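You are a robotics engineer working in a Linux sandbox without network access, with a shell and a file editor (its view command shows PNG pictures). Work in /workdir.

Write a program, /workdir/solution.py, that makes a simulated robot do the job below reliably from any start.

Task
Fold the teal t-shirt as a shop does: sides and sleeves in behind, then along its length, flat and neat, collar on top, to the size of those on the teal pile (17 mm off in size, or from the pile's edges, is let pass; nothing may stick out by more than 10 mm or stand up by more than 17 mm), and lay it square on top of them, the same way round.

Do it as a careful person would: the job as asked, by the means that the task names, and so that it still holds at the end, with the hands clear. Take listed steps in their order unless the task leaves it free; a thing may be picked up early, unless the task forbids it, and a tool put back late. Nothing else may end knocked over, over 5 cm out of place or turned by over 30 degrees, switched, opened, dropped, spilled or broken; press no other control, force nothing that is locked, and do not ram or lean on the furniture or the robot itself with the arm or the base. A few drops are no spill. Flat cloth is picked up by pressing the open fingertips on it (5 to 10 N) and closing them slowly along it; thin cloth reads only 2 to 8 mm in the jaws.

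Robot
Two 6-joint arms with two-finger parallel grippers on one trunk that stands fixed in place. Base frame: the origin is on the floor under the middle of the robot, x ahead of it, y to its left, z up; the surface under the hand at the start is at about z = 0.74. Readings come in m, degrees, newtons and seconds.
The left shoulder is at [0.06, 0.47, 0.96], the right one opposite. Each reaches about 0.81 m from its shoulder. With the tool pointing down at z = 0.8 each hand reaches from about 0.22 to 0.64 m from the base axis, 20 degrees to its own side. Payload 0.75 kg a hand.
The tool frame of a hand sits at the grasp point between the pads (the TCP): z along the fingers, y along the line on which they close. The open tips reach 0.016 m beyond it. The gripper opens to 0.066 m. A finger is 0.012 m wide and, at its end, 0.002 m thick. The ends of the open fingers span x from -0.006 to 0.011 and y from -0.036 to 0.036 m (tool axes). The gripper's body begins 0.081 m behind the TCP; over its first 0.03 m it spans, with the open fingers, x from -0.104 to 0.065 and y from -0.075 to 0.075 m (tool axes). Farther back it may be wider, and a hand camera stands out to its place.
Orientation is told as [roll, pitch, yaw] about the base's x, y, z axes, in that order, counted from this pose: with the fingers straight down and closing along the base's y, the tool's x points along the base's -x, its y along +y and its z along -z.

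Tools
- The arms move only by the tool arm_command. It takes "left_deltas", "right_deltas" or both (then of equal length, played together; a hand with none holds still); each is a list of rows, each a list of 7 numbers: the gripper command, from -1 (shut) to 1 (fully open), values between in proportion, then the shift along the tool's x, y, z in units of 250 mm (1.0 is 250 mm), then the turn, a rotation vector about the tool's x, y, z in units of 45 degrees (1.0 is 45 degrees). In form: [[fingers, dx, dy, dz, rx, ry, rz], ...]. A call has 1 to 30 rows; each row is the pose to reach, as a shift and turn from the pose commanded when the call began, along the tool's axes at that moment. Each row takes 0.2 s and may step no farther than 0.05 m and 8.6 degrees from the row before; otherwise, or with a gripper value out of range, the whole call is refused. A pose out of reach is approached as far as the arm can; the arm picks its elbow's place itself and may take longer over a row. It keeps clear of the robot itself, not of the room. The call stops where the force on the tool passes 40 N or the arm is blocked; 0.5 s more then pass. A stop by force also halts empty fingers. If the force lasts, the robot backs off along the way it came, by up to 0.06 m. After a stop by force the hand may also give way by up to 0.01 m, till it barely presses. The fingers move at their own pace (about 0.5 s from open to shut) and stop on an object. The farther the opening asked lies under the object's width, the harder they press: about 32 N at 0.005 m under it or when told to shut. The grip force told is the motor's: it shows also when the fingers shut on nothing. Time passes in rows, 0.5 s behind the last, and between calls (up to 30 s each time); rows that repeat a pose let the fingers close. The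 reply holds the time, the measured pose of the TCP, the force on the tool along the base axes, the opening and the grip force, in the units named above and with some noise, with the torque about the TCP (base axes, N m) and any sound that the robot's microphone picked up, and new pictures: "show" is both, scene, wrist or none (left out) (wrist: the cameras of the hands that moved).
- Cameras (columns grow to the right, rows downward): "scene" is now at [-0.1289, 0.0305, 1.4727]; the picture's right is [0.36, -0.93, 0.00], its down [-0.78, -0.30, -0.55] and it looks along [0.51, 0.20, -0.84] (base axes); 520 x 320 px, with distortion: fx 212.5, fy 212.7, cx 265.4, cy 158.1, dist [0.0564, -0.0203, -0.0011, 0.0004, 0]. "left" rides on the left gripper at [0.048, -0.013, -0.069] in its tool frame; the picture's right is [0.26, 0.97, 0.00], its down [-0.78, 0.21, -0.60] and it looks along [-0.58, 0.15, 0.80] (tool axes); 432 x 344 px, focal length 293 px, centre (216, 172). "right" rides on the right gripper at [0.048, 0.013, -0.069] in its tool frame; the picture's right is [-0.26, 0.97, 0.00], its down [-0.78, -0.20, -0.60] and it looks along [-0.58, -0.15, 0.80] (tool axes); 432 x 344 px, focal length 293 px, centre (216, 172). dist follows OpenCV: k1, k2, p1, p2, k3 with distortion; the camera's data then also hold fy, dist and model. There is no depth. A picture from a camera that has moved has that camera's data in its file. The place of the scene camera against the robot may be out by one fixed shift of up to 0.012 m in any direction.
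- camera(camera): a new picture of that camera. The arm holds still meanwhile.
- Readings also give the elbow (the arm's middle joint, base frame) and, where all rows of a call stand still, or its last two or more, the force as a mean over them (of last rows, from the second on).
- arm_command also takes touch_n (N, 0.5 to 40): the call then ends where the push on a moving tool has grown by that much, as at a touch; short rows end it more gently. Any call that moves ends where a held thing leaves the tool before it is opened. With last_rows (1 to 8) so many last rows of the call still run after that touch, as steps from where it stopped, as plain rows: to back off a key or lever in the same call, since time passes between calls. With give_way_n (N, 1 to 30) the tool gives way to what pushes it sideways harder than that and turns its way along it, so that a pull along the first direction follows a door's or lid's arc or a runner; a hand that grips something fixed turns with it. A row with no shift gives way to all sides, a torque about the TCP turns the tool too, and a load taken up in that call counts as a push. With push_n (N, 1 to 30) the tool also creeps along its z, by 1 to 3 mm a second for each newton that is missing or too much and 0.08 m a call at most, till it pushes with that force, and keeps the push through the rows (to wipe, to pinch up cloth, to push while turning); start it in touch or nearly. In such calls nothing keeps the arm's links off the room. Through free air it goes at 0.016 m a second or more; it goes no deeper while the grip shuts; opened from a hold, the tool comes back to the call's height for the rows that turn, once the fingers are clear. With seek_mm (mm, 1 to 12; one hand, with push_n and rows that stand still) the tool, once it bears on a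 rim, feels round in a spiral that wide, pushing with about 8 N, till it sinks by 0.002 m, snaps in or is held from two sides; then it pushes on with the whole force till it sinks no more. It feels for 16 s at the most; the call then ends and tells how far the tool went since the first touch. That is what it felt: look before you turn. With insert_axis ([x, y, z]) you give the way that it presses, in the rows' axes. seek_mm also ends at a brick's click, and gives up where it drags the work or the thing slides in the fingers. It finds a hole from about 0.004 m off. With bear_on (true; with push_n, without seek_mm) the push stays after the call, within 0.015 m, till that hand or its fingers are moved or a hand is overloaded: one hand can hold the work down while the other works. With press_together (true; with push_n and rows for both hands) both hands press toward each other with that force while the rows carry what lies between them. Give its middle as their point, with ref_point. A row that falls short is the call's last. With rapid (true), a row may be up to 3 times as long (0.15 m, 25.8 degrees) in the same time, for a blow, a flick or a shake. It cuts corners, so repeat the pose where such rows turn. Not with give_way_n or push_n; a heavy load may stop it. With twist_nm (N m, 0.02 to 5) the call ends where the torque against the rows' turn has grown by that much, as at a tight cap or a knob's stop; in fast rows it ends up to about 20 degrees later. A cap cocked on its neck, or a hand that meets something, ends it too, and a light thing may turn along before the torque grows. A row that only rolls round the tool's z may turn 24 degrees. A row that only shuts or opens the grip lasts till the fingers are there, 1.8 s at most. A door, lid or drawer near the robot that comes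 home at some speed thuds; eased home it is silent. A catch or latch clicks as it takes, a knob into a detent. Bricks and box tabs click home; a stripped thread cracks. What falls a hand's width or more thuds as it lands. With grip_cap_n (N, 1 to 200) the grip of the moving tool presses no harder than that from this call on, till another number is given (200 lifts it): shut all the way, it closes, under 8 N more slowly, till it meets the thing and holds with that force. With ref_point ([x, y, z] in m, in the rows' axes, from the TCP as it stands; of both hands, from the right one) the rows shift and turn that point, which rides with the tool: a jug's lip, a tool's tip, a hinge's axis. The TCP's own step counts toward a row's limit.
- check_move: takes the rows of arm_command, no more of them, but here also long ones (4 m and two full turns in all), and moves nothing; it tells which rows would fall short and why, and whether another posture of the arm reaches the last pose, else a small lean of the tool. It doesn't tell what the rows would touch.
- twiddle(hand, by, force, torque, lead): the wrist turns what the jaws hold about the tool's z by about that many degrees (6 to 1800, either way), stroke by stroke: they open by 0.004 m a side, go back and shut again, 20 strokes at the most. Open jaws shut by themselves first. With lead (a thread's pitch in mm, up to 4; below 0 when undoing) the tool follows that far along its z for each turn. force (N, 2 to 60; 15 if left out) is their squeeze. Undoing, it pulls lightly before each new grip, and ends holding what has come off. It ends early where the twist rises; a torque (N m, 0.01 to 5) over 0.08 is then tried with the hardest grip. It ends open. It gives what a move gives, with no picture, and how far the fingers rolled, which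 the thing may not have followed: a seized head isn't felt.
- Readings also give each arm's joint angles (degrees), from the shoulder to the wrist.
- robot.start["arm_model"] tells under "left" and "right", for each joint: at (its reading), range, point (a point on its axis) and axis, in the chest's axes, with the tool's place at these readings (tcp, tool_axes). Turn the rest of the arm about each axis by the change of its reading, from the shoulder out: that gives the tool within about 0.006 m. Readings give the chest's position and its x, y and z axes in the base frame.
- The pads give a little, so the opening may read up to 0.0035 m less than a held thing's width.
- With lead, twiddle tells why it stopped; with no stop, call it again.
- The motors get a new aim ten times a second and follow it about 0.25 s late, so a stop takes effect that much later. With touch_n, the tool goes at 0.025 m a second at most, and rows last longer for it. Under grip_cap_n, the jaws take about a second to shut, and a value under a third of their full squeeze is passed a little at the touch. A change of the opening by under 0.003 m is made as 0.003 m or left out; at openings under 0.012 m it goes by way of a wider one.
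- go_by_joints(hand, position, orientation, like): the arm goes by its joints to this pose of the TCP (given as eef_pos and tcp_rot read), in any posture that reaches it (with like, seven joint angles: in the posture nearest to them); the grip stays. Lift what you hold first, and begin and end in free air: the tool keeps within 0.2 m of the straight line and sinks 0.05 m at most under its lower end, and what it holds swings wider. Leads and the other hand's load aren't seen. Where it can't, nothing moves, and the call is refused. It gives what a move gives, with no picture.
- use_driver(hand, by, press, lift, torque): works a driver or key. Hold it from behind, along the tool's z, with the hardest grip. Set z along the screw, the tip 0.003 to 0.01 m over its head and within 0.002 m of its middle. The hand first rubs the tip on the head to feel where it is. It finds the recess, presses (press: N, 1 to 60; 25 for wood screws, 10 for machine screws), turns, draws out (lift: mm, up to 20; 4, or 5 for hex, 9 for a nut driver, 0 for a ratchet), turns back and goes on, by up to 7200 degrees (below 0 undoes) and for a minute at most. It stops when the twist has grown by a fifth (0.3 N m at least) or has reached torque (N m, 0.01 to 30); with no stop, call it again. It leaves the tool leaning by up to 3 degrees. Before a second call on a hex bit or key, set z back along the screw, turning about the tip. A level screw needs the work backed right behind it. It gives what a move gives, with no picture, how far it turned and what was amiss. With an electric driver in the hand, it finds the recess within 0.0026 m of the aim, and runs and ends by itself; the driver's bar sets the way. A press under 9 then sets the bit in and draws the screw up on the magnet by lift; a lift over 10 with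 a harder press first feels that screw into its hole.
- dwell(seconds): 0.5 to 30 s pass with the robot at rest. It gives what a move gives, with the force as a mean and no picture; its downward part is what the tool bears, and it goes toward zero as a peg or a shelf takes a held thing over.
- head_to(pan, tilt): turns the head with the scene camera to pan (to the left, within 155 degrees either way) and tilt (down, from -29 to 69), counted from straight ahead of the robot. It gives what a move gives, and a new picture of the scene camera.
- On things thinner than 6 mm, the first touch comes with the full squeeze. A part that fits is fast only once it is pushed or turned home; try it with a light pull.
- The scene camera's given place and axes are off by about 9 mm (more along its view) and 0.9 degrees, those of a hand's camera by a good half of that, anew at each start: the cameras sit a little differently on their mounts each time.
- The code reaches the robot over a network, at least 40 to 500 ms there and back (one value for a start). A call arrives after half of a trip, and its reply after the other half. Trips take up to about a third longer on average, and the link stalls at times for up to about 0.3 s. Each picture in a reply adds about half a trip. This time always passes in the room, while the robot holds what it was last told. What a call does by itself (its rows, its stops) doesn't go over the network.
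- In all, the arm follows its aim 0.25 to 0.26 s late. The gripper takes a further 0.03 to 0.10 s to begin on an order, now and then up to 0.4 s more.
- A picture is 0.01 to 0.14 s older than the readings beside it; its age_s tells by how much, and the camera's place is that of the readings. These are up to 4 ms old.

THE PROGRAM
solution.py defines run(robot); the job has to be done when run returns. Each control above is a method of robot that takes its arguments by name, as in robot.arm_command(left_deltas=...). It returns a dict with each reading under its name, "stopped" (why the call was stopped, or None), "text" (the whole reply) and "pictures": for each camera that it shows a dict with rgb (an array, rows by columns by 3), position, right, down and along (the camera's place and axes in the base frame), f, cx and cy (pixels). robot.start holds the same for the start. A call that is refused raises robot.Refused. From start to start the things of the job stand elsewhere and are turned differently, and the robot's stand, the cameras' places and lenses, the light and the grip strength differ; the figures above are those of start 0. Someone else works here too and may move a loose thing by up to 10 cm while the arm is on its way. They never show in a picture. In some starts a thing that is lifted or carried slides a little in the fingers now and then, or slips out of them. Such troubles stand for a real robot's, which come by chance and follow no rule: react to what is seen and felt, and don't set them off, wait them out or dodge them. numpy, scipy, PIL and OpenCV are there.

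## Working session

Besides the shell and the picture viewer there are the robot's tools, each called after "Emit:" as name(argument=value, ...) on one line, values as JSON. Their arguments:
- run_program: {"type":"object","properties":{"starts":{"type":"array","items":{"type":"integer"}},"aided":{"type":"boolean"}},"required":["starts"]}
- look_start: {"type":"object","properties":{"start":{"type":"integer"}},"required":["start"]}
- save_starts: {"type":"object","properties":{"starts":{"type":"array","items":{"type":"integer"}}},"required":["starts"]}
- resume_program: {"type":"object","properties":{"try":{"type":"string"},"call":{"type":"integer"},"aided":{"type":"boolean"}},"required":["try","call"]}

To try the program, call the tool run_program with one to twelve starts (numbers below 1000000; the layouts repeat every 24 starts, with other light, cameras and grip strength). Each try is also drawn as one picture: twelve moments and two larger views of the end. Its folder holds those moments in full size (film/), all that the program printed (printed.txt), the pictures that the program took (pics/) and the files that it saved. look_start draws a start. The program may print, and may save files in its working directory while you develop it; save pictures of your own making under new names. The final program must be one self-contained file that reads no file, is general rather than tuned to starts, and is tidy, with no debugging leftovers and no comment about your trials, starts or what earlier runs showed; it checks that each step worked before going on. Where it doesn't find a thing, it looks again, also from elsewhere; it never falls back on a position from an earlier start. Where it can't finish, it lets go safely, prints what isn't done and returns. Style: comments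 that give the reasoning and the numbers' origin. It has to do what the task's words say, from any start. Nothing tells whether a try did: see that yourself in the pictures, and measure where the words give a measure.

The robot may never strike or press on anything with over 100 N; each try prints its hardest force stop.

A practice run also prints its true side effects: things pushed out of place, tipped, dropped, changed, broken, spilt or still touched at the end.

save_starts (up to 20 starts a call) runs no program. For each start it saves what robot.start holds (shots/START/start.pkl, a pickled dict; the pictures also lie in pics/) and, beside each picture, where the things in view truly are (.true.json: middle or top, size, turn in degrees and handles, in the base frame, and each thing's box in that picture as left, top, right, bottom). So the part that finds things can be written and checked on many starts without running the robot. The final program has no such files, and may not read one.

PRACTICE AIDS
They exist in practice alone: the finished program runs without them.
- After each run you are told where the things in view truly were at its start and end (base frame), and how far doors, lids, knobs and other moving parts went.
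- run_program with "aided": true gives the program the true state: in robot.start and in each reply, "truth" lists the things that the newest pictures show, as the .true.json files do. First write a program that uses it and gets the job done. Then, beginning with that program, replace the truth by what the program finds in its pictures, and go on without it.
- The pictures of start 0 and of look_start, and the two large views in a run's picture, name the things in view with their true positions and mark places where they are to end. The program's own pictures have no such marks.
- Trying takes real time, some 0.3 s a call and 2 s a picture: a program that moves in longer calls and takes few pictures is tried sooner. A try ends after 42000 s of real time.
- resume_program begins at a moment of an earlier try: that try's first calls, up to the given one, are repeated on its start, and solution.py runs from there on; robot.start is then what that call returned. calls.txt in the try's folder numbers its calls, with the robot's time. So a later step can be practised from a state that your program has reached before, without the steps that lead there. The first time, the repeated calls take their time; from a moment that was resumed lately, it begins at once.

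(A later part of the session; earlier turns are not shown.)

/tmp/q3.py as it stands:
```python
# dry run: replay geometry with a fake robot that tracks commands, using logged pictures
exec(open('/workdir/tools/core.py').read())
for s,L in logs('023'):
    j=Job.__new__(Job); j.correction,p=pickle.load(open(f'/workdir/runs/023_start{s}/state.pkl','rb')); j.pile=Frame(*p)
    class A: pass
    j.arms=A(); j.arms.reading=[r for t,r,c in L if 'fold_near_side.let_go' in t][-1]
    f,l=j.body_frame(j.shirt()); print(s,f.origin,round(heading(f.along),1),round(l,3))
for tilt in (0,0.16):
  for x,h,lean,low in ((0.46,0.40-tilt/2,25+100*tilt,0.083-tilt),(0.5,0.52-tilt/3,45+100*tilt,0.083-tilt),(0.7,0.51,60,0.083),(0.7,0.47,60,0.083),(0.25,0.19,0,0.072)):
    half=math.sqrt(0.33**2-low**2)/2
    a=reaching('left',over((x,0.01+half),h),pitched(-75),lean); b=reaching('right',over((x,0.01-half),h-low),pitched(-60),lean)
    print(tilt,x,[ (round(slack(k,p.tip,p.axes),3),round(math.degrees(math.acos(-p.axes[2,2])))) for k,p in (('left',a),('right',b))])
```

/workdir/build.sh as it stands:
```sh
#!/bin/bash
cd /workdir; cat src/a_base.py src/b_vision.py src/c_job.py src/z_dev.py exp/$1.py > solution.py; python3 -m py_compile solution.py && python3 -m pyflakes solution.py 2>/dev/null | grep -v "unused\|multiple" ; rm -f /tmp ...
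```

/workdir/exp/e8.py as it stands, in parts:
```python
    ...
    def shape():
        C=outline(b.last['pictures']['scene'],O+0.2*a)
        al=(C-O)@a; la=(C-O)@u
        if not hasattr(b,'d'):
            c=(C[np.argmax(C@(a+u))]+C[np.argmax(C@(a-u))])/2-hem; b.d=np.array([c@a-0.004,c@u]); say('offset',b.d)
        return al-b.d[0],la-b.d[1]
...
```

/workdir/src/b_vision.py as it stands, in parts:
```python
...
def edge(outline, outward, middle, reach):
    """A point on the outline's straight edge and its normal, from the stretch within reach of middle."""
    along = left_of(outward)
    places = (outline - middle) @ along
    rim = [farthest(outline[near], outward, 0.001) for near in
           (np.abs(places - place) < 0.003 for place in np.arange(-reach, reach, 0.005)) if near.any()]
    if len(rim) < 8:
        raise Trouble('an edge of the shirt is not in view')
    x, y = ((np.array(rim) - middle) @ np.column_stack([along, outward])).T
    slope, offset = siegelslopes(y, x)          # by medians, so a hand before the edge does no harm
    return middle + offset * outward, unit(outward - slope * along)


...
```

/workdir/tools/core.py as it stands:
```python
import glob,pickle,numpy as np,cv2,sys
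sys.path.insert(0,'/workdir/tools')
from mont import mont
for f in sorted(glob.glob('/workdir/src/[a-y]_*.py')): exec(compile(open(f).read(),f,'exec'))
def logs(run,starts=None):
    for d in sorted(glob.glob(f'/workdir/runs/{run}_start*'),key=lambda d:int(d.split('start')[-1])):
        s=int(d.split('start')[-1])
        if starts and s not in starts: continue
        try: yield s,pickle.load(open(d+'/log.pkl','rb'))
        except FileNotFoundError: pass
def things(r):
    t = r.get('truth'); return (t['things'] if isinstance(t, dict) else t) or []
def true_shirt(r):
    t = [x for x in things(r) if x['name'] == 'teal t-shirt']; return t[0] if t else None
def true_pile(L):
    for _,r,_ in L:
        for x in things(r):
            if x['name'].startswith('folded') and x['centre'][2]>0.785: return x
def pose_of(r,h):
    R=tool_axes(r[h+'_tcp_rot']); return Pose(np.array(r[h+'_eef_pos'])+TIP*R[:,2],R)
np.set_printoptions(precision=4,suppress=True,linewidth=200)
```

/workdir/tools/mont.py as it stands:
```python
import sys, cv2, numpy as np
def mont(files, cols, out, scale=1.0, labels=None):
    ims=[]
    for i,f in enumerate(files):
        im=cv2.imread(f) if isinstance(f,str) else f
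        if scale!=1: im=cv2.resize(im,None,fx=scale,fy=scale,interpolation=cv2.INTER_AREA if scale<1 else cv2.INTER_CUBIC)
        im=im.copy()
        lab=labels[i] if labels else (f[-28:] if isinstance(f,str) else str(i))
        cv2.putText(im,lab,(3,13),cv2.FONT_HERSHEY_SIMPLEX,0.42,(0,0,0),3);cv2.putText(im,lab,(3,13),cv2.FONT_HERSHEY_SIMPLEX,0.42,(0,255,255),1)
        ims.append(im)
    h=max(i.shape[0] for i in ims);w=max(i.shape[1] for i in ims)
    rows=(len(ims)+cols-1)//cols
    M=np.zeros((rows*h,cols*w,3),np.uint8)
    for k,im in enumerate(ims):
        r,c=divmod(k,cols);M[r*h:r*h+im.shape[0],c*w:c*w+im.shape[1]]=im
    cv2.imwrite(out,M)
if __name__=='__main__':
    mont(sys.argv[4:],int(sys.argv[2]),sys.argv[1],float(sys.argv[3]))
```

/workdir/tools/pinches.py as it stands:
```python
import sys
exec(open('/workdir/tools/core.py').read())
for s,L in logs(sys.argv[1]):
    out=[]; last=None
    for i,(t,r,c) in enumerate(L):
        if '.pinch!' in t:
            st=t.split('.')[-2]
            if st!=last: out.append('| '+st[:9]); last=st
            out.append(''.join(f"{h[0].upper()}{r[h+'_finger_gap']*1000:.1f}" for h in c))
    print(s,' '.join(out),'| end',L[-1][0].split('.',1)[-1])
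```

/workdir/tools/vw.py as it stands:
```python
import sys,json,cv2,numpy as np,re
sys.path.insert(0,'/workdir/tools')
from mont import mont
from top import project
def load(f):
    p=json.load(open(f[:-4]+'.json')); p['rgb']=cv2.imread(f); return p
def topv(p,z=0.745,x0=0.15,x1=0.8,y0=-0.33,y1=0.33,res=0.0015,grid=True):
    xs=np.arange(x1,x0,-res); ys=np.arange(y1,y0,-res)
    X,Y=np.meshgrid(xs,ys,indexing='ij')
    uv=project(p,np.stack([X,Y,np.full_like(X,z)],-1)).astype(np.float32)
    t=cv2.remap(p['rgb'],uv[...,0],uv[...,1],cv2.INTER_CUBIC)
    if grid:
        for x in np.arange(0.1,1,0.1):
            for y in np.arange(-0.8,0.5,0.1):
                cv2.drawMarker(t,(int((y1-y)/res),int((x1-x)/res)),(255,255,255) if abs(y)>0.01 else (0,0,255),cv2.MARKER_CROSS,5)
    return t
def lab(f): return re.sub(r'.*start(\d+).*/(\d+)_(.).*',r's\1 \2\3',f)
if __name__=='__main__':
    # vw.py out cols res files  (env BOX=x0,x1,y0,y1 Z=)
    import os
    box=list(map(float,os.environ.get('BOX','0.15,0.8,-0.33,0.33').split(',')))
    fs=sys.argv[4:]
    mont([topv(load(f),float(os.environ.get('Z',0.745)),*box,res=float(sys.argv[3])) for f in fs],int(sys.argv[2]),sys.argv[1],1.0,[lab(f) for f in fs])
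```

```bash
cd /workdir && python3 - <<'E'
s=open('src/b_vision.py').read()
s=s.replace("""    slope, offset = siegelslopes(y, x)          # by medians, so a hand before the edge does no harm
""","""    slope, offset = siegelslopes(y, x)          # by medians first, so a hand before the edge does no harm
    close = np.abs(y - offset - slope * x) <= max(0.005, np.median(np.abs(y - offset - slope * x)))
    slope, offset = np.polyfit(x[close], y[close], 1)
""")
open('src/b_vision.py','w').write(s)
E
./build.sh f2; python3 /tmp/q3.py | head -12
```

```text
0 [0.3313 0.1919] -89.7 0.347
1 [0.335  0.2199] -89.9 0.406
2 [0.32   0.2007] -86.0 0.376
3 [0.351  0.2406] -90.9 0.423
4 [0.3651 0.2407] -91.5 0.422
5 [0.372  0.2373] -92.0 0.434
6 [0.3538 0.2372] -91.4 0.409
7 [0.3746 0.2507] -94.1 0.423
8 [0.4156 0.2512] -97.6 0.44
9 [0.3671 0.2205] -93.9 0.402
11 [0.3694 0.2118] -92.4 0.424
14 [0.3839 0.2558] -94.7 0.433
```

Emit:
run_program(starts=[0,1,2,4,6,7,8,9,10,12,13,15], aided=true)

```text
start 0: the program ran to its end; ended at 194 s after 57 calls; force stops 0; side effects: none; picture: runs/024_start0/film.png
truly, at the start (base frame, m): teal t-shirt middle [0.423, 0.073, 0.768], its own corners (two of the hem, then the upper outer ends) [[0.37, 0.112, 0.742], [0.367, 0.02, 0.742], [0.386, -0.016, 0.741], [0.41, 0.166, 0.741]], the middle of its top edge [0.51, 0.02, 0.742], 21% lying open; folded teal t-shirt middle [0.45, -0.392, 0.792], turned -94.0 degrees
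truly, at the end (base frame, m): teal t-shirt middle [0.423, -0.374, 0.813], its own corners (two of the hem, then the upper outer ends) [[0.518, -0.3, 0.814], [0.513, -0.401, 0.811], [0.461, -0.349, 0.817], [0.45, -0.32, 0.814]], the middle of its top edge [0.531, -0.38, 0.807], 29% lying open; folded teal t-shirt middle [0.447, -0.392, 0.792], turned -94.0 degrees; folded teal t-shirt middle [0.453, -0.401, 0.771], turned -93.0 degrees; folded teal t-shirt middle [0.458, -0.397, 0.75], turned -95.0 degrees

start 1: the program ran to its end; ended at 190 s after 59 calls; force stops 0; side effects: none; picture: runs/024_start1/film.png
truly, at the start (base frame, m): teal t-shirt middle [0.398, 0.022, 0.768], its own corners (two of the hem, then the upper outer ends) [[0.335, 0.039, 0.742], [0.365, -0.048, 0.742], [0.395, -0.075, 0.741], [0.353, 0.104, 0.741]], the middle of its top edge [0.498, 0.003, 0.742], 21% lying open
truly, at the end (base frame, m): teal t-shirt middle [0.54, -0.48, 0.815], its own corners (two of the hem, then the upper outer ends) [[0.619, -0.456, 0.798], [0.621, -0.559, 0.77], [0.672, -0.495, 0.753], [0.566, -0.457, 0.833]], the middle of its top edge [0.62, -0.453, 0.817], 26% lying open; folded teal t-shirt middle [0.501, -0.489, 0.792], turned -91.0 degrees; folded teal t-shirt middle [0.506, -0.496, 0.771], turned -90.0 degrees; folded teal t-shirt middle [0.51, -0.492, 0.75], turned -93.0 degrees

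start 2: the program ran to its end; ended at 51 s after 21 calls; force stops 0; side effects: souvenir tee is still touched; picture: runs/024_start2/film.png
truly, at the start (base frame, m): teal t-shirt middle [0.386, -0.03, 0.768], its own corners (two of the hem, then the upper outer ends) [[0.321, -0.022, 0.742], [0.363, -0.104, 0.742], [0.397, -0.125, 0.741], [0.329, 0.045, 0.741]], the middle of its top edge [0.487, -0.034, 0.742], 20% lying open; folded teal t-shirt middle [0.357, -0.592, 0.792], turned -117.0 degrees; folded teal t-shirt middle [0.356, -0.596, 0.771], turned -116.0 degrees; folded teal t-shirt middle [0.363, -0.593, 0.75], turned -119.0 degrees
truly, at the end (base frame, m): teal t-shirt middle [0.425, 0.089, 0.752], its own corners (two of the hem, then the upper outer ends) [[0.586, 0.271, 0.742], [0.606, -0.034, 0.784], [0.318, -0.133, 0.771], [0.394, 0.304, 0.752]], the middle of its top edge [0.471, 0.056, 0.747], 65% lying open
TROUBLE a move was cut short

start 4: the program ran to its end; ended at 89 s after 29 calls; force stops 0; side effects: none; picture: runs/024_start4/film.png
truly, at the start (base frame, m): teal t-shirt middle [0.535, -0.14, 0.768], its own corners (two of the hem, then the upper outer ends) [[0.474, -0.116, 0.742], [0.494, -0.206, 0.742], [0.521, -0.236, 0.741], [0.499, -0.054, 0.741]], the middle of its top edge [0.632, -0.17, 0.742], 20% lying open; folded teal t-shirt middle [0.541, -0.53, 0.792], turned -78.0 degrees
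truly, at the end (base frame, m): teal t-shirt middle [0.369, 0.054, 0.747], its own corners (two of the hem, then the upper outer ends) [[0.494, -0.173, 0.742], [0.337, -0.133, 0.755], [0.37, 0.187, 0.746], [0.57, 0.139, 0.742]], the middle of its top edge [0.333, 0.236, 0.742], 68% lying open; folded teal t-shirt middle [0.541, -0.53, 0.792], turned -78.0 degrees; folded teal t-shirt middle [0.551, -0.524, 0.75], turned -79.0 degrees; folded teal t-shirt middle [0.547, -0.531, 0.771], turned -77.0 degrees
TROUBLE a corner is not where it was seen

start 6: the program ran to its end; ended at 124 s after 48 calls; force stops 0; side effects: souvenir tee is still touched; picture: runs/024_start6/film.png
truly, at the start (base frame, m): teal t-shirt middle [0.457, 0.142, 0.768], its own corners (two of the hem, then the upper outer ends) [[0.392, 0.152, 0.742], [0.431, 0.069, 0.742], [0.465, 0.046, 0.741], [0.403, 0.218, 0.741]], the middle of its top edge [0.558, 0.134, 0.742], 21% lying open; folded teal t-shirt middle [0.473, -0.405, 0.792], turned -57.0 degrees; folded teal t-shirt middle [0.479, -0.413, 0.771], turned -56.0 degrees; folded teal t-shirt middle [0.48, -0.405, 0.75], turned -59.0 degrees
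truly, at the end (base frame, m): teal t-shirt middle [0.384, 0.045, 0.745], its own corners (two of the hem, then the upper outer ends) [[0.498, -0.187, 0.743], [0.287, -0.164, 0.753], [0.413, 0.163, 0.751], [0.599, 0.156, 0.744]], the middle of its top edge [0.354, 0.24, 0.742], 76% lying open; folded teal t-shirt middle [0.48, -0.405, 0.75], turned -59.0 degrees; folded teal t-shirt middle [0.473, -0.405, 0.792], turned -57.0 degrees; folded teal t-shirt middle [0.479, -0.413, 0.771], turned -56.0 degrees
TROUBLE the cloth does not come into the fingers

start 7: the program ran to its end; ended at 102 s after 48 calls; force stops 0; side effects: souvenir tee is still touched; picture: runs/024_start7/film.png
truly, at the start (base frame, m): teal t-shirt middle [0.464, -0.069, 0.768], its own corners (two of the hem, then the upper outer ends) [[0.412, -0.03, 0.742], [0.407, -0.121, 0.742], [0.425, -0.158, 0.741], [0.454, 0.023, 0.741]], the middle of its top edge [0.549, -0.125, 0.742], 20% lying open; folded teal t-shirt middle [0.427, -0.647, 0.792], turned -112.0 degrees; folded teal t-shirt middle [0.426, -0.655, 0.771], turned -110.0 degrees; folded teal t-shirt middle [0.433, -0.649, 0.75], turned -113.0 degrees
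truly, at the end (base frame, m): teal t-shirt middle [0.38, 0.045, 0.746], its own corners (two of the hem, then the upper outer ends) [[0.489, -0.18, 0.745], [0.294, -0.167, 0.752], [0.402, 0.181, 0.751], [0.592, 0.129, 0.745]], the middle of its top edge [0.354, 0.23, 0.742], 71% lying open
TROUBLE the cloth does not come into the fingers

start 8: the program ran to its end; ended at 107 s after 48 calls; force stops 0; side effects: souvenir tee is still touched; picture: runs/024_start8/film.png
truly, at the start (base frame, m): teal t-shirt middle [0.381, -0.036, 0.768], its own corners (two of the hem, then the upper outer ends) [[0.33, 0.005, 0.742], [0.321, -0.086, 0.742], [0.338, -0.123, 0.741], [0.373, 0.057, 0.741]], the middle of its top edge [0.464, -0.095, 0.742], 20% lying open; folded teal t-shirt middle [0.325, -0.515, 0.792], turned -70.0 degrees; folded teal t-shirt middle [0.331, -0.522, 0.771], turned -69.0 degrees; folded teal t-shirt middle [0.335, -0.512, 0.75], turned -72.0 degrees
truly, at the end (base frame, m): teal t-shirt middle [0.375, 0.041, 0.745], its own corners (two of the hem, then the upper outer ends) [[0.5, -0.187, 0.742], [0.287, -0.179, 0.755], [0.399, 0.158, 0.746], [0.588, 0.15, 0.746]], the middle of its top edge [0.343, 0.236, 0.742], 76% lying open; folded teal t-shirt middle [0.335, -0.512, 0.75], turned -72.0 degrees; folded teal t-shirt middle [0.325, -0.515, 0.792], turned -70.0 degrees; folded teal t-shirt middle [0.331, -0.522, 0.771], turned -69.0 degrees
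TROUBLE the cloth does not come into the fingers

start 9: the program ran to its end; ended at 198 s after 79 calls; force stops 0; side effects: none; picture: runs/024_start9/film.png
truly, at the start (base frame, m): teal t-shirt middle [0.358, -0.017, 0.768], its own corners (two of the hem, then the upper outer ends) [[0.307, 0.025, 0.742], [0.298, -0.067, 0.742], [0.315, -0.104, 0.741], [0.351, 0.076, 0.741]], the middle of its top edge [0.441, -0.076, 0.742], 21% lying open
truly, at the end (base frame, m): teal t-shirt middle [0.798, -0.473, 0.754], its own corners (two of the hem, then the upper outer ends) [[0.908, -0.356, 0.748], [0.881, -0.536, 0.748], [0.757, -0.514, 0.75], [0.818, -0.449, 0.745]], the middle of its top edge [0.909, -0.492, 0.754], 32% lying open; folded teal t-shirt middle [0.544, -0.595, 0.792], turned -119.0 degrees; folded teal t-shirt middle [0.55, -0.596, 0.75], turned -120.0 degrees; folded teal t-shirt middle [0.542, -0.598, 0.771], turned -118.0 degrees
TROUBLE the cloth does not come into the fingers

start 10: the program ran to its end; ended at 224 s after 76 calls; force stops 0; side effects: none; picture: runs/024_start10/film.png
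truly, at the start (base frame, m): teal t-shirt middle [0.392, 0.057, 0.768], its own corners (two of the hem, then the upper outer ends) [[0.333, 0.086, 0.742], [0.345, -0.005, 0.742], [0.37, -0.037, 0.741], [0.364, 0.146, 0.741]], the middle of its top edge [0.486, 0.018, 0.742], 20% lying open; folded teal t-shirt middle [0.401, -0.423, 0.792], turned -119.0 degrees
truly, at the end (base frame, m): teal t-shirt middle [0.405, -0.407, 0.82], its own corners (two of the hem, then the upper outer ends) [[0.459, -0.397, 0.804], [0.442, -0.484, 0.811], [0.39, -0.494, 0.803], [0.48, -0.359, 0.793]], the middle of its top edge [0.455, -0.492, 0.828], 27% lying open; folded teal t-shirt middle [0.401, -0.422, 0.792], turned -119.0 degrees; folded teal t-shirt middle [0.398, -0.426, 0.771], turned -118.0 degrees; folded teal t-shirt middle [0.406, -0.424, 0.75], turned -121.0 degrees

start 12: the program ran to its end; ended at 128 s after 48 calls; force stops 0; side effects: souvenir tee is still touched; picture: runs/024_start12/film.png
truly, at the start (base frame, m): teal t-shirt middle [0.519, 0.007, 0.768], its own corners (two of the hem, then the upper outer ends) [[0.463, 0.041, 0.742], [0.469, -0.051, 0.742], [0.491, -0.085, 0.741], [0.497, 0.098, 0.741]], the middle of its top edge [0.611, -0.037, 0.742], 20% lying open; folded teal t-shirt middle [0.481, -0.469, 0.792], turned -102.0 degrees; folded teal t-shirt middle [0.483, -0.483, 0.771], turned -101.0 degrees; folded teal t-shirt middle [0.489, -0.476, 0.75], turned -103.0 degrees
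truly, at the end (base frame, m): teal t-shirt middle [0.382, 0.04, 0.751], its own corners (two of the hem, then the upper outer ends) [[0.5, -0.155, 0.745], [0.24, -0.067, 0.742], [0.357, 0.226, 0.754], [0.555, 0.021, 0.751]], the middle of its top edge [0.338, 0.119, 0.743], 48% lying open; folded teal t-shirt middle [0.489, -0.476, 0.75], turned -103.0 degrees; folded teal t-shirt middle [0.481, -0.469, 0.792], turned -102.0 degrees; folded teal t-shirt middle [0.483, -0.483, 0.771], turned -101.0 degrees
TROUBLE the cloth does not come into the fingers

start 13: the program ran to its end; ended at 49 s after 16 calls; force stops 0; side effects: none; picture: runs/024_start13/film.png
truly, at the start (base frame, m): teal t-shirt middle [0.447, 0.078, 0.768], its own corners (two of the hem, then the upper outer ends) [[0.382, 0.09, 0.742], [0.419, 0.006, 0.742], [0.452, -0.018, 0.741], [0.395, 0.156, 0.741]], the middle of its top edge [0.548, 0.068, 0.742], 21% lying open
truly, at the end (base frame, m): teal t-shirt middle [0.336, 0.122, 0.757], its own corners (two of the hem, then the upper outer ends) [[0.381, 0.074, 0.745], [0.338, -0.005, 0.743], [0.293, -0.076, 0.754], [0.332, 0.32, 0.741]], the middle of its top edge [0.425, 0.107, 0.747], 34% lying open; folded teal t-shirt middle [0.417, -0.444, 0.792], turned -116.0 degrees; folded teal t-shirt middle [0.416, -0.448, 0.771], turned -115.0 degrees; folded teal t-shirt middle [0.423, -0.444, 0.75], turned -118.0 degrees
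TROUBLE the shirt did not come open

start 15: the program ran to its end; ended at 168 s after 59 calls; force stops 0; side effects: none; picture: runs/024_start15/film.png
truly, at the start (base frame, m): teal t-shirt middle [0.474, -0.141, 0.768], its own corners (two of the hem, then the upper outer ends) [[0.409, -0.131, 0.742], [0.448, -0.214, 0.742], [0.481, -0.237, 0.741], [0.42, -0.064, 0.741]], the middle of its top edge [0.575, -0.15, 0.742], 21% lying open
truly, at the end (base frame, m): teal t-shirt middle [0.585, -0.615, 0.817], its own corners (two of the hem, then the upper outer ends) [[0.662, -0.649, 0.827], [0.69, -0.663, 0.796], [0.689, -0.694, 0.792], [0.579, -0.58, 0.811]], the middle of its top edge [0.667, -0.621, 0.83], 25% lying open
```

```bash
cd /workdir; for s in 0 1 2 4 6 7 8 9 10 12 13 15; do echo "s$s $(head -1 runs/024_start$s/log.txt | cut -c1-14) $(grep -c 'out of reach' runs/024_start$s/log.txt) $(grep 'out of reach' runs/024_start$s/log.txt | head -1 | cut -c1-250)"; done; python3 tools/pinches.py 024 | cut -c1-230; BOX=0.18,0.70,-0.28,0.30 python3 tools/pics.py v/a.png 6 0.85 024 'top:fold_near_side.let_go:-1,top:smooth.press.stand:-1'
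```

```text
s0 variant 9 A {' 1 [44] job.fold_length.let_go.stand_back both t=150.6 real=1787  ['left hand out of reach, approached as far as the arm can: row 3 (row 3: joint 2 at its end (1 is at the shoulder); short by 0.008 m and 0.0 degrees)']
s1 variant 2 B {' 1 [44] job.fold_length.let_go.stand_back both t=142.8 real=1812  ['left hand out of reach, approached as far as the arm can: row 3 (row 3: joint 2 at its end (1 is at the shoulder); short by 0.013 m and 0.0 degrees)']
s2 variant 3 D {' 4 [17] job.lay_crosswise.pinch both t=41.8 real=383  ['right hand out of reach, approached as far as the arm can: row 16 (row 16: the arm would meet the other arm; short by 0.039 m and 7.0 degrees)']
s4 variant 8 C {' 0 
s6 variant 1 B {' 13 [30] job.fold_far_side.pinch both t=95.2 real=1115  ['left hand out of reach, approached as far as the arm can: row 1 (row 1: joint 2 at its end (1 is at the shoulder); short by 0.023 m and 0.0 degrees)']
s7 variant 6 C {' 16 [29] job.fold_far_side.pinch both t=81.2 real=983  ['left hand out of reach, approached as far as the arm can: row 16 (row 16: joint 2 at its end (1 is at the shoulder); short by 0.009 m and 0.0 degrees)']
s8 variant 4 D {' 14 [30] job.fold_far_side.pinch both t=85.5 real=1057  ['left hand out of reach, approached as far as the arm can: row 1 (row 1: joint 2 at its end (1 is at the shoulder); short by 0.013 m and 0.0 degrees)']
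s9 variant 11 A { 24 [30] job.fold_far_side.pinch both t=84.7 real=1035  ['left hand out of reach, approached as far as the arm can: row 1 (row 1: joint 2 at its end (1 is at the shoulder); short by 0.011 m and 0.0 degrees)']
s10 variant 5 D {' 6 [20] job.lay_crosswise.pinch! both t=57.0 real=636  ['left hand out of reach, approached as far as the arm can: row 2 (row 2: joint 2 at its end (1 is at the shoulder); short by 0.0 m and 0.0 degrees)']
s12 variant 7 C {' 16 [29] job.fold_far_side.pinch both t=97.9 real=1369  ['left hand out of reach, approached as far as the arm can: row 16 (row 16: joint 2 at its end (1 is at the shoulder); short by 0.015 m and 3.0 degrees)']
s13 variant 10 A { 0 
s15 variant 0 B {' 1 [44] job.fold_length.let_go.stand_back both t=125.8 real=1729  ['left hand out of reach, approached as far as the arm can: row 3 (row 3: joint 2 at its end (1 is at the shoulder); short by 0.011 m and 0.0 degrees)', 'right hand out of reach, approach
0 | spread L3.4R3.1 | lay_cross L2.9R3.1 | fold_far_ L2.1R2.6 | fold_leng L1.8R7.3 | transport R5.2 | end look_down right
1 | spread L2.9R2.4 | lay_cross L3.5R3.0 | fold_far_ L2.6R3.0 | fold_leng L3.4R3.7 | transport R3.5 | end press.stand_back right
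2 | spread L1.5R1.8 | lay_cross L2.5R2.2 | end lay_crosswise.carry both
4 | spread L4.0R3.1 | lay_cross L3.6R2.3 | end fold_far_side.pinch both
6 | spread L3.5R1.8 | lay_cross L2.4R2.4 | fold_far_ L39.9R39.5 L39.9R39.5 L40.3R39.9 L39.5R39.9 | end fold_far_side.pinch both
7 | spread L3.2R4.0 | lay_cross L2.8R2.6 | fold_far_ L40.0R39.8 L39.6R40.0 L39.8R40.0 L39.8R40.0 | end fold_far_side.pinch both
8 | spread L3.6R3.0 | lay_cross L2.7R2.7 | fold_far_ L39.6R39.9 L39.6R39.9 L39.6R39.9 L39.6R39.9 | end fold_far_side.pinch both
9 | spread L3.1R3.6 | lay_cross L2.2R2.8 | fold_far_ L40.0R39.8 L39.5R40.0 L2.5R6.4 | fold_leng L2.5R2.5 | transport R45.4 R44.5 R44.8 R44.8 | end transport.pinch right
10 | spread L3.2R3.4 | lay_cross L39.9R40.1 L1.9R2.7 | fold_far_ L39.8R39.6 L39.8R39.9 L2.7R3.1 | fold_leng L0.0R0.0 L3.4R4.1 | transport R4.3 | end look_down right
12 | spread L3.6R3.2 | lay_cross L6.6R3.2 | fold_far_ L39.8R40.0 L40.0R39.9 L39.9R39.9 L39.9R39.9 | end fold_far_side.pinch both
13 | spread L3.1R3.0 | end spread.let_go.stand_back both
15 | spread L3.6R2.7 | lay_cross L2.7R2.4 | fold_far_ L3.0R2.4 | fold_leng L3.0R3.3 | transport R3.9 | end press.stand_back right
```

View /workdir/v/a.png

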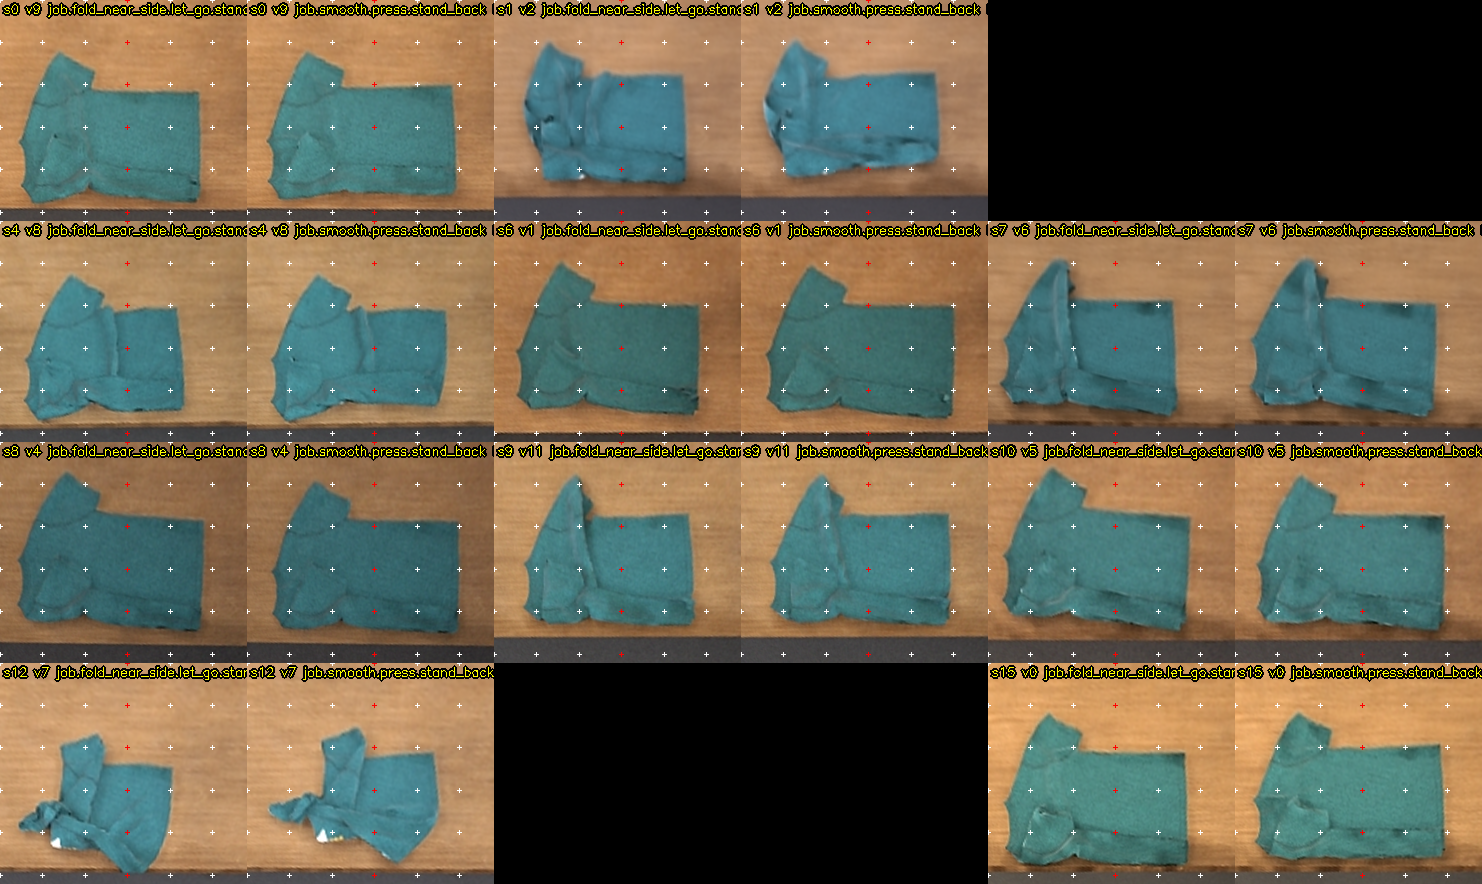

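```bash
cd /workdir && BOX=0.18,0.74,-0.28,0.28 python3 tools/pics.py v/a.png 5 0.95 024 'top:fold_far_side.let_go:-1,top:turn_strip.press.stand:-1,top:fold_length.carry:0,top:fold_length.carry:1,top:fold_length.let_go:-1' 0,9,10,15; for s in 0 1 10 15; do echo s$s $(head -1 runs/024_start$s/log.txt | cut -c1-14); grep "TELL\|> rect" runs/024_start$s/log.txt | sed 's/np.float64//g; s/array//g' | cut -c1-200; done
```

```text
s0 variant 9 A {'
  > rectangle -> (Frame(origin=([0.34801698, 0.03124733]), along=([ 0.0308367 , -0.99952444])), (0.43544811350592727), (0.1795496239710074))
  > rectangle -> (Frame(origin=([ 0.47646608, -0.01220384]), along=([ 0.98639419, -0.16439738])), (0.43105413291532646), (0.17586048266805054))
  > rectangle -> (Frame(origin=([ 0.43580519, -0.01377819]), along=([ 0.99755049, -0.0699502 ])), (0.2293332066545515), (0.1889617616065996))
  > rectangle -> (Frame(origin=([ 0.43224867, -0.01299558]), along=([ 0.99780981, -0.0661482 ])), (0.22548266974407533), (0.18950003840314164))
TELL  [0.448, -0.392, 0.792] -94.0 [[-56, 111, -3], [11, -26, 86], [152, -39, -5], [128, 155, -47]] 0.911
TELL  [0.447, -0.392, 0.792] -94.0 [[-135, 93, 9], [-90, -93, 13], [82, -81, 15], [55, 126, -16]] 0.839
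TELL laid [0.447, -0.392, 0.792] -94.0 [[-135, 93, 8], [-108, -90, 11], [83, -81, 14], [55, 126, -17]] 0.839
TELL end [0.447, -0.392, 0.792] -94.0 [[-135, 93, 8], [-108, -90, 11], [83, -81, 14], [55, 126, -17]] 0.839
s1 variant 2 B {'
  > rectangle -> (Frame(origin=([0.3902328, 0.0165791]), along=([ 0.24597342, -0.96927657])), (0.402152493186025), (0.1802223231949698))
  > rectangle -> (Frame(origin=([ 0.45471446, -0.00925383]), along=([ 0.99823677, -0.05935789])), (0.4002444326006749), (0.18005588452317506))
  > rectangle -> (Frame(origin=([ 0.47490874, -0.01497051]), along=([ 0.99999678, -0.00253699])), (0.20607544681083606), (0.21276992024739166))
  > rectangle -> (Frame(origin=([ 0.4663965 , -0.00864338]), along=([0.99792637, 0.06436586])), (0.2044152683330902), (0.21432915400876573))
TELL  [0.501, -0.489, 0.792] -91.0 [[90, 33, 129], [119, -88, 1], [201, -65, -56], [160, 94, -15]] 0.988
TELL  [0.501, -0.489, 0.792] -91.0 [[-47, 26, 79], [16, -75, 52], [196, -32, -54], [107, 116, -5]] 0.901
TELL  [0.501, -0.489, 0.792] -91.0 [[-95, 26, 24], [71, -89, 12], [175, -14, -34], [73, 123, 6]] 0.854
TELL laid [0.501, -0.489, 0.792] -91.0 [[-98, 20, 28], [71, -89, 12], [174, -14, -39], [72, 123, -1]] 0.85
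TELL end [0.501, -0.489, 0.792] -91.0 [[-98, 20, 28], [71, -89, 12], [174, -14, -39], [72, 123, -1]] 0.85
TELL slid [0.501, -0.489, 0.792] -91.0 [[-90, 15, 30], [87, -90, 15], [171, -3, -49], [70, 122, -16]] 0.848
s10 variant 5 D {'
  > rectangle -> (Frame(origin=([0.35035045, 0.03451597]), along=([-0.04671307, -0.99890835])), (0.43931864411466137), (0.18506329317118736))
  > rectangle -> (Frame(origin=([ 0.47298154, -0.00202419]), along=([ 0.98794286, -0.15481893])), (0.4279407922416428), (0.17581228877415178))
  > rectangle -> (Frame(origin=([ 0.4364109, -0.0041006]), along=([ 0.99690778, -0.07858036])), (0.22583125418913025), (0.20591937580659025))
  > rectangle -> (Frame(origin=([ 0.4363231 , -0.00367802]), along=([ 0.99673055, -0.08079734])), (0.22472337560512984), (0.20560441222317422))
TELL  [0.401, -0.423, 0.792] -119.0 [[76, -93, 40], [199, -29, 54], [179, 59, 38], [31, 84, 46]] 1.041
TELL  [0.401, -0.423, 0.792] -119.0 [[-73, -20, 98], [47, -89, 12], [139, 58, 24], [8, 107, 16]] 0.944
TELL  [0.401, -0.423, 0.792] -119.0 [[-99, -49, 24], [44, -91, 13], [99, 104, 8], [-77, 85, 9]] 0.863
TELL laid [0.401, -0.422, 0.792] -119.0 [[-98, -50, 24], [44, -92, 11], [104, 103, 6], [-75, 86, 9]] 0.858
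TELL end [0.401, -0.422, 0.792] -119.0 [[-98, -50, 24], [44, -92, 11], [104, 103, 6], [-75, 86, 9]] 0.858
s15 variant 0 B {'
  > rectangle -> (Frame(origin=([0.34119769, 0.03430245]), along=([ 0.05809191, -0.99831124])), (0.4301516124163087), (0.18012213695078436))
  > rectangle -> (Frame(origin=([ 0.47846953, -0.00576506]), along=([ 0.9936304 , -0.11268823])), (0.43623500107285906), (0.17072342951427738))
  > rectangle -> (Frame(origin=([ 0.52019903, -0.01493285]), along=([ 0.99946236, -0.03278715])), (0.2190970097545977), (0.1765206211090199))
  > rectangle -> (Frame(origin=([ 0.51073232, -0.00537044]), along=([0.98768629, 0.15644741])), (0.2268360680603525), (0.17732394252939562))
TELL  [0.579, -0.627, 0.792] -112.0 [[78, -46, 36], [184, -65, -10], [241, 35, 5], [97, 65, 155]] 0.986
TELL  [0.579, -0.627, 0.792] -112.0 [[21, -62, 9], [124, -75, 15], [105, 115, -10], [-70, 68, 47]] 0.898
TELL  [0.579, -0.627, 0.792] -112.0 [[-48, -59, 10], [121, -38, 2], [58, 115, 1], [-108, 79, 8]] 0.847
TELL end [0.579, -0.627, 0.792] -112.0 [[-58, -52, 9], [121, -38, 1], [58, 114, -6], [-107, 82, 8]] 0.847
```

View /workdir/v/a.png

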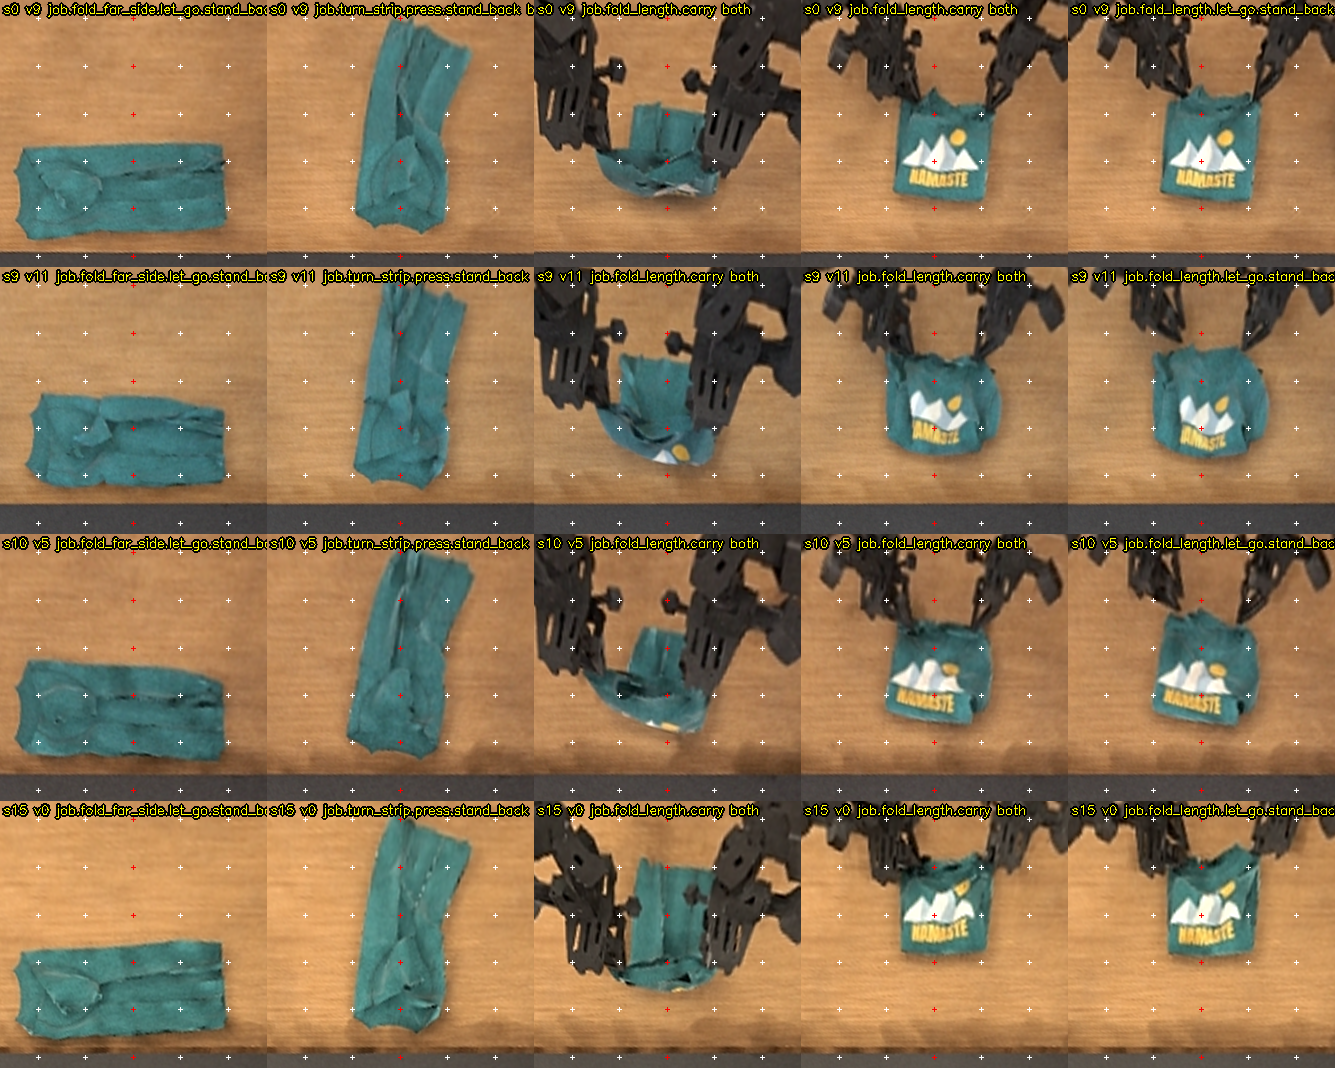

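```bash
cd /workdir && python3 tools/pics.py v/a.png 4 0.8 024 'r:look_down:0,r:look_down:1' 0,1,10,15; CROP=250,40,470,220 python3 tools/pics.py v/b.png 6 1.05 024 's:transport.carry:0,s:transport.carry:1,s:transport.carry:2,s:transport.carry:3,s:transport.let_go:0,s:press.stand:-1' 1,10,15; python3 -c "
import cv2,numpy as np
a=cv2.imread('/workdir/v/a.png');b=cv2.imread('/workdir/v/b.png');w=max(a.shape[1],b.shape[1])
cv2.imwrite('/workdir/v/a.png',np.vstack([np.pad(x,((0,0),(0,w-x.shape[1]),(0,0))) for x in (a,b)]))"
```

```text
(no output)
```

View /workdir/v/a.png

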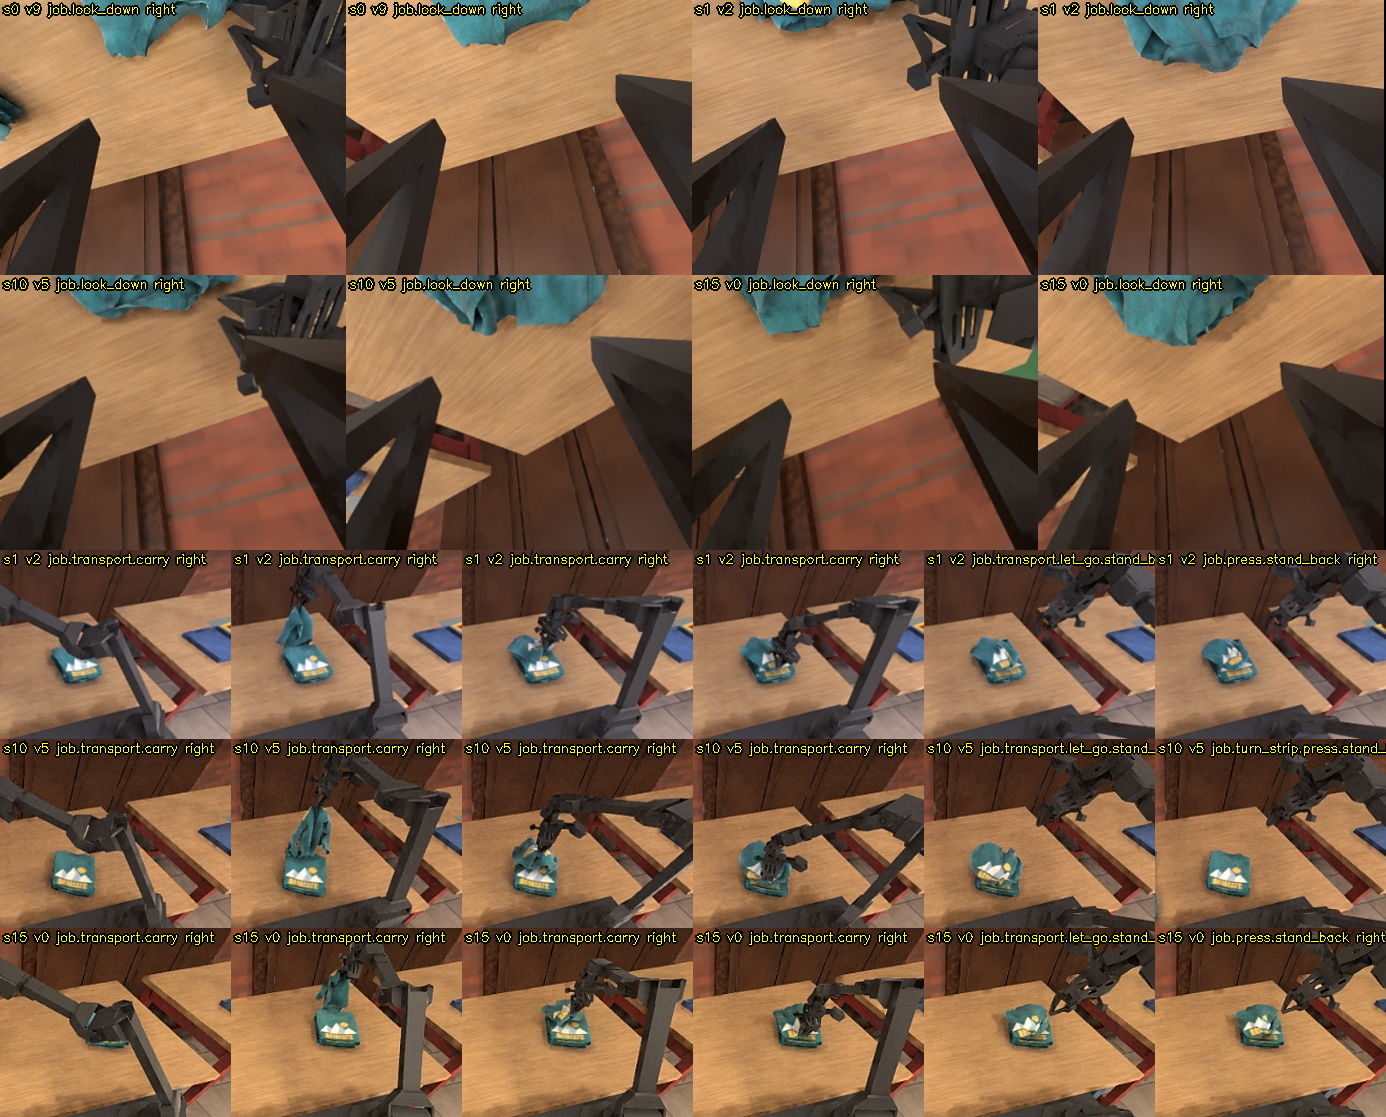

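```bash
cd /workdir && BOX=0.18,0.72,-0.22,0.38 python3 tools/pics.py v/a.png 6 0.8 024 'top:calibrate.stand_back:-1,top:spread.let_go:-1' 13,12,2,4,1,7; python3 tools/pics.py v/b.png 6 0.55 024 'l:spread.pinch!:-1,r:spread.pinch!:-1,l:lay_crosswise.pinch!:-1' 13,12,4,0; python3 -c "
import cv2,numpy as np
a=cv2.imread('/workdir/v/a.png');b=cv2.imread('/workdir/v/b.png');w=max(a.shape[1],b.shape[1])
cv2.imwrite('/workdir/v/a.png',np.vstack([np.pad(x,((0,0),(0,w-x.shape[1]),(0,0))) for x in (a,b)]))"; sed -n '/^\[9\]/,/^\[16\]/p' runs/024_start13/log.txt | cut -c1-200
```

```text
[9] job.spread.pinch both t=23.6 real=28  
     left tip [0.3694, 0.1437, 0.8107] [0.1, -14.2, -46.9] err [1, 2, 4] F [-0.6, 0.9, 0.3] gap 0.066 
     right tip [0.4483, -0.0168, 0.8085] [0.2, -13.9, 48.1] err [0, -3, 1] F [-2.6, -2.2, 0.5] gap 0.0658 
     shirt [[0.382, 0.09, 0.742], [0.419, 0.006, 0.742], [0.452, -0.018, 0.741], [0.395, 0.156, 0.741]] [0.548, 0.068, 0.742] 0.813
  > corner_close_up left [0.3542, 0.152] -> [0.3591, 0.1465]
  > corner_close_up right [0.448, -0.0317] -> [0.4439, -0.0302]
[10] job.spread.pinch both t=25.4 real=48  
     left tip [0.3725, 0.1377, 0.7664] [0.2, -13.6, -47.3] err [1, 2, 2] F [-1.2, 2.2, 0.6] gap 0.055 
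     right tip [0.4452, -0.0079, 0.7696] [0.4, -14.5, 48.6] err [2, 3, 6] F [-0.4, 0.0, 1.5] gap 0.0548 
     shirt [[0.382, 0.09, 0.742], [0.42, 0.007, 0.741], [0.452, -0.018, 0.741], [0.395, 0.156, 0.741]] [0.548, 0.067, 0.742] 0.812
[11] job.spread.pinch both t=26.5 real=77  
     left tip [0.3729, 0.1373, 0.7545] [0.2, -13.7, -47.3] err [1, 2, 3] F [-0.6, 1.2, 1.1] gap 0.055 
     right tip [0.4422, -0.0113, 0.7579] [0.4, -14.7, 48.6] err [1, 5, 7] F [0.8, -0.1, 0.3] gap 0.0548 
     shirt [[0.382, 0.09, 0.742], [0.421, 0.007, 0.741], [0.454, -0.018, 0.741], [0.395, 0.156, 0.741]] [0.548, 0.067, 0.742] 0.813
[12] job.spread.pinch! both t=35.2 real=389  
     left tip [0.3777, 0.1315, 0.7459] [0.2, -14.4, -47.3] err [6, -4, -5] F [-1.7, 2.0, 7.1] gap 0.0031 
     right tip [0.4442, -0.0085, 0.7444] [0.3, -14.9, 48.5] err [4, 8, -6] F [-2.2, -2.8, 5.9] gap 0.003 
     shirt [[0.382, 0.09, 0.742], [0.427, 0.007, 0.741], [0.453, -0.014, 0.741], [0.384, 0.137, 0.74]] [0.548, 0.068, 0.742] 0.812
[13] job.spread.carry both t=38.6 real=492  
     left tip [0.4559, 0.2061, 1.1502] [-1.3, -49.3, -49.8] err [-2, -10, -10] F [1.4, -4.1, 1.3] gap 0.003 
     right tip [0.4579, -0.2051, 1.1485] [1.6, -49.2, 49.9] err [0, 11, -11] F [1.4, 4.0, 0.5] gap 0.003 
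     shirt [[0.428, -0.041, 1.03], [0.45, -0.134, 1.085], [0.467, -0.203, 1.128], [0.419, 0.192, 1.128]] [0.458, 0.012, 1.019] 1.174
[14] job.spread.carry both t=40.8 real=551  
     left tip [0.4534, 0.2058, 1.1413] [-2.2, -48.6, -49.7] err [-5, -10, -19] F [-0.5, -3.8, -2.2] gap 0.003 
     right tip [0.4547, -0.2046, 1.1361] [2.4, -48.3, 49.4] err [-3, 11, -24] F [0.2, 3.3, -2.4] gap 0.0029 
     shirt [[0.452, -0.036, 1.013], [0.451, -0.133, 1.07], [0.464, -0.201, 1.117], [0.419, 0.192, 1.112]] [0.476, 0.013, 1.009] 1.163
[15] job.spread.carry both t=44.6 real=647  
     left tip [0.3075, 0.2928, 0.7587] [0.0, -16.0, -50.8] err [4, -6, 2] F [0.1, -4.0, -0.3] gap 0.003 
     right tip [0.3008, -0.1324, 0.7599] [0.1, -16.1, 50.5] err [-2, 7, 3] F [0.7, 5.3, 0.0] gap 0.0029 
     shirt [[0.387, 0.025, 0.744], [0.36, -0.057, 0.743], [0.309, -0.135, 0.76], [0.333, 0.304, 0.741]] [0.419, 0.076, 0.743] 0.81
[16] job.spread.let_go.stand_back both t=48.8 real=698  
```

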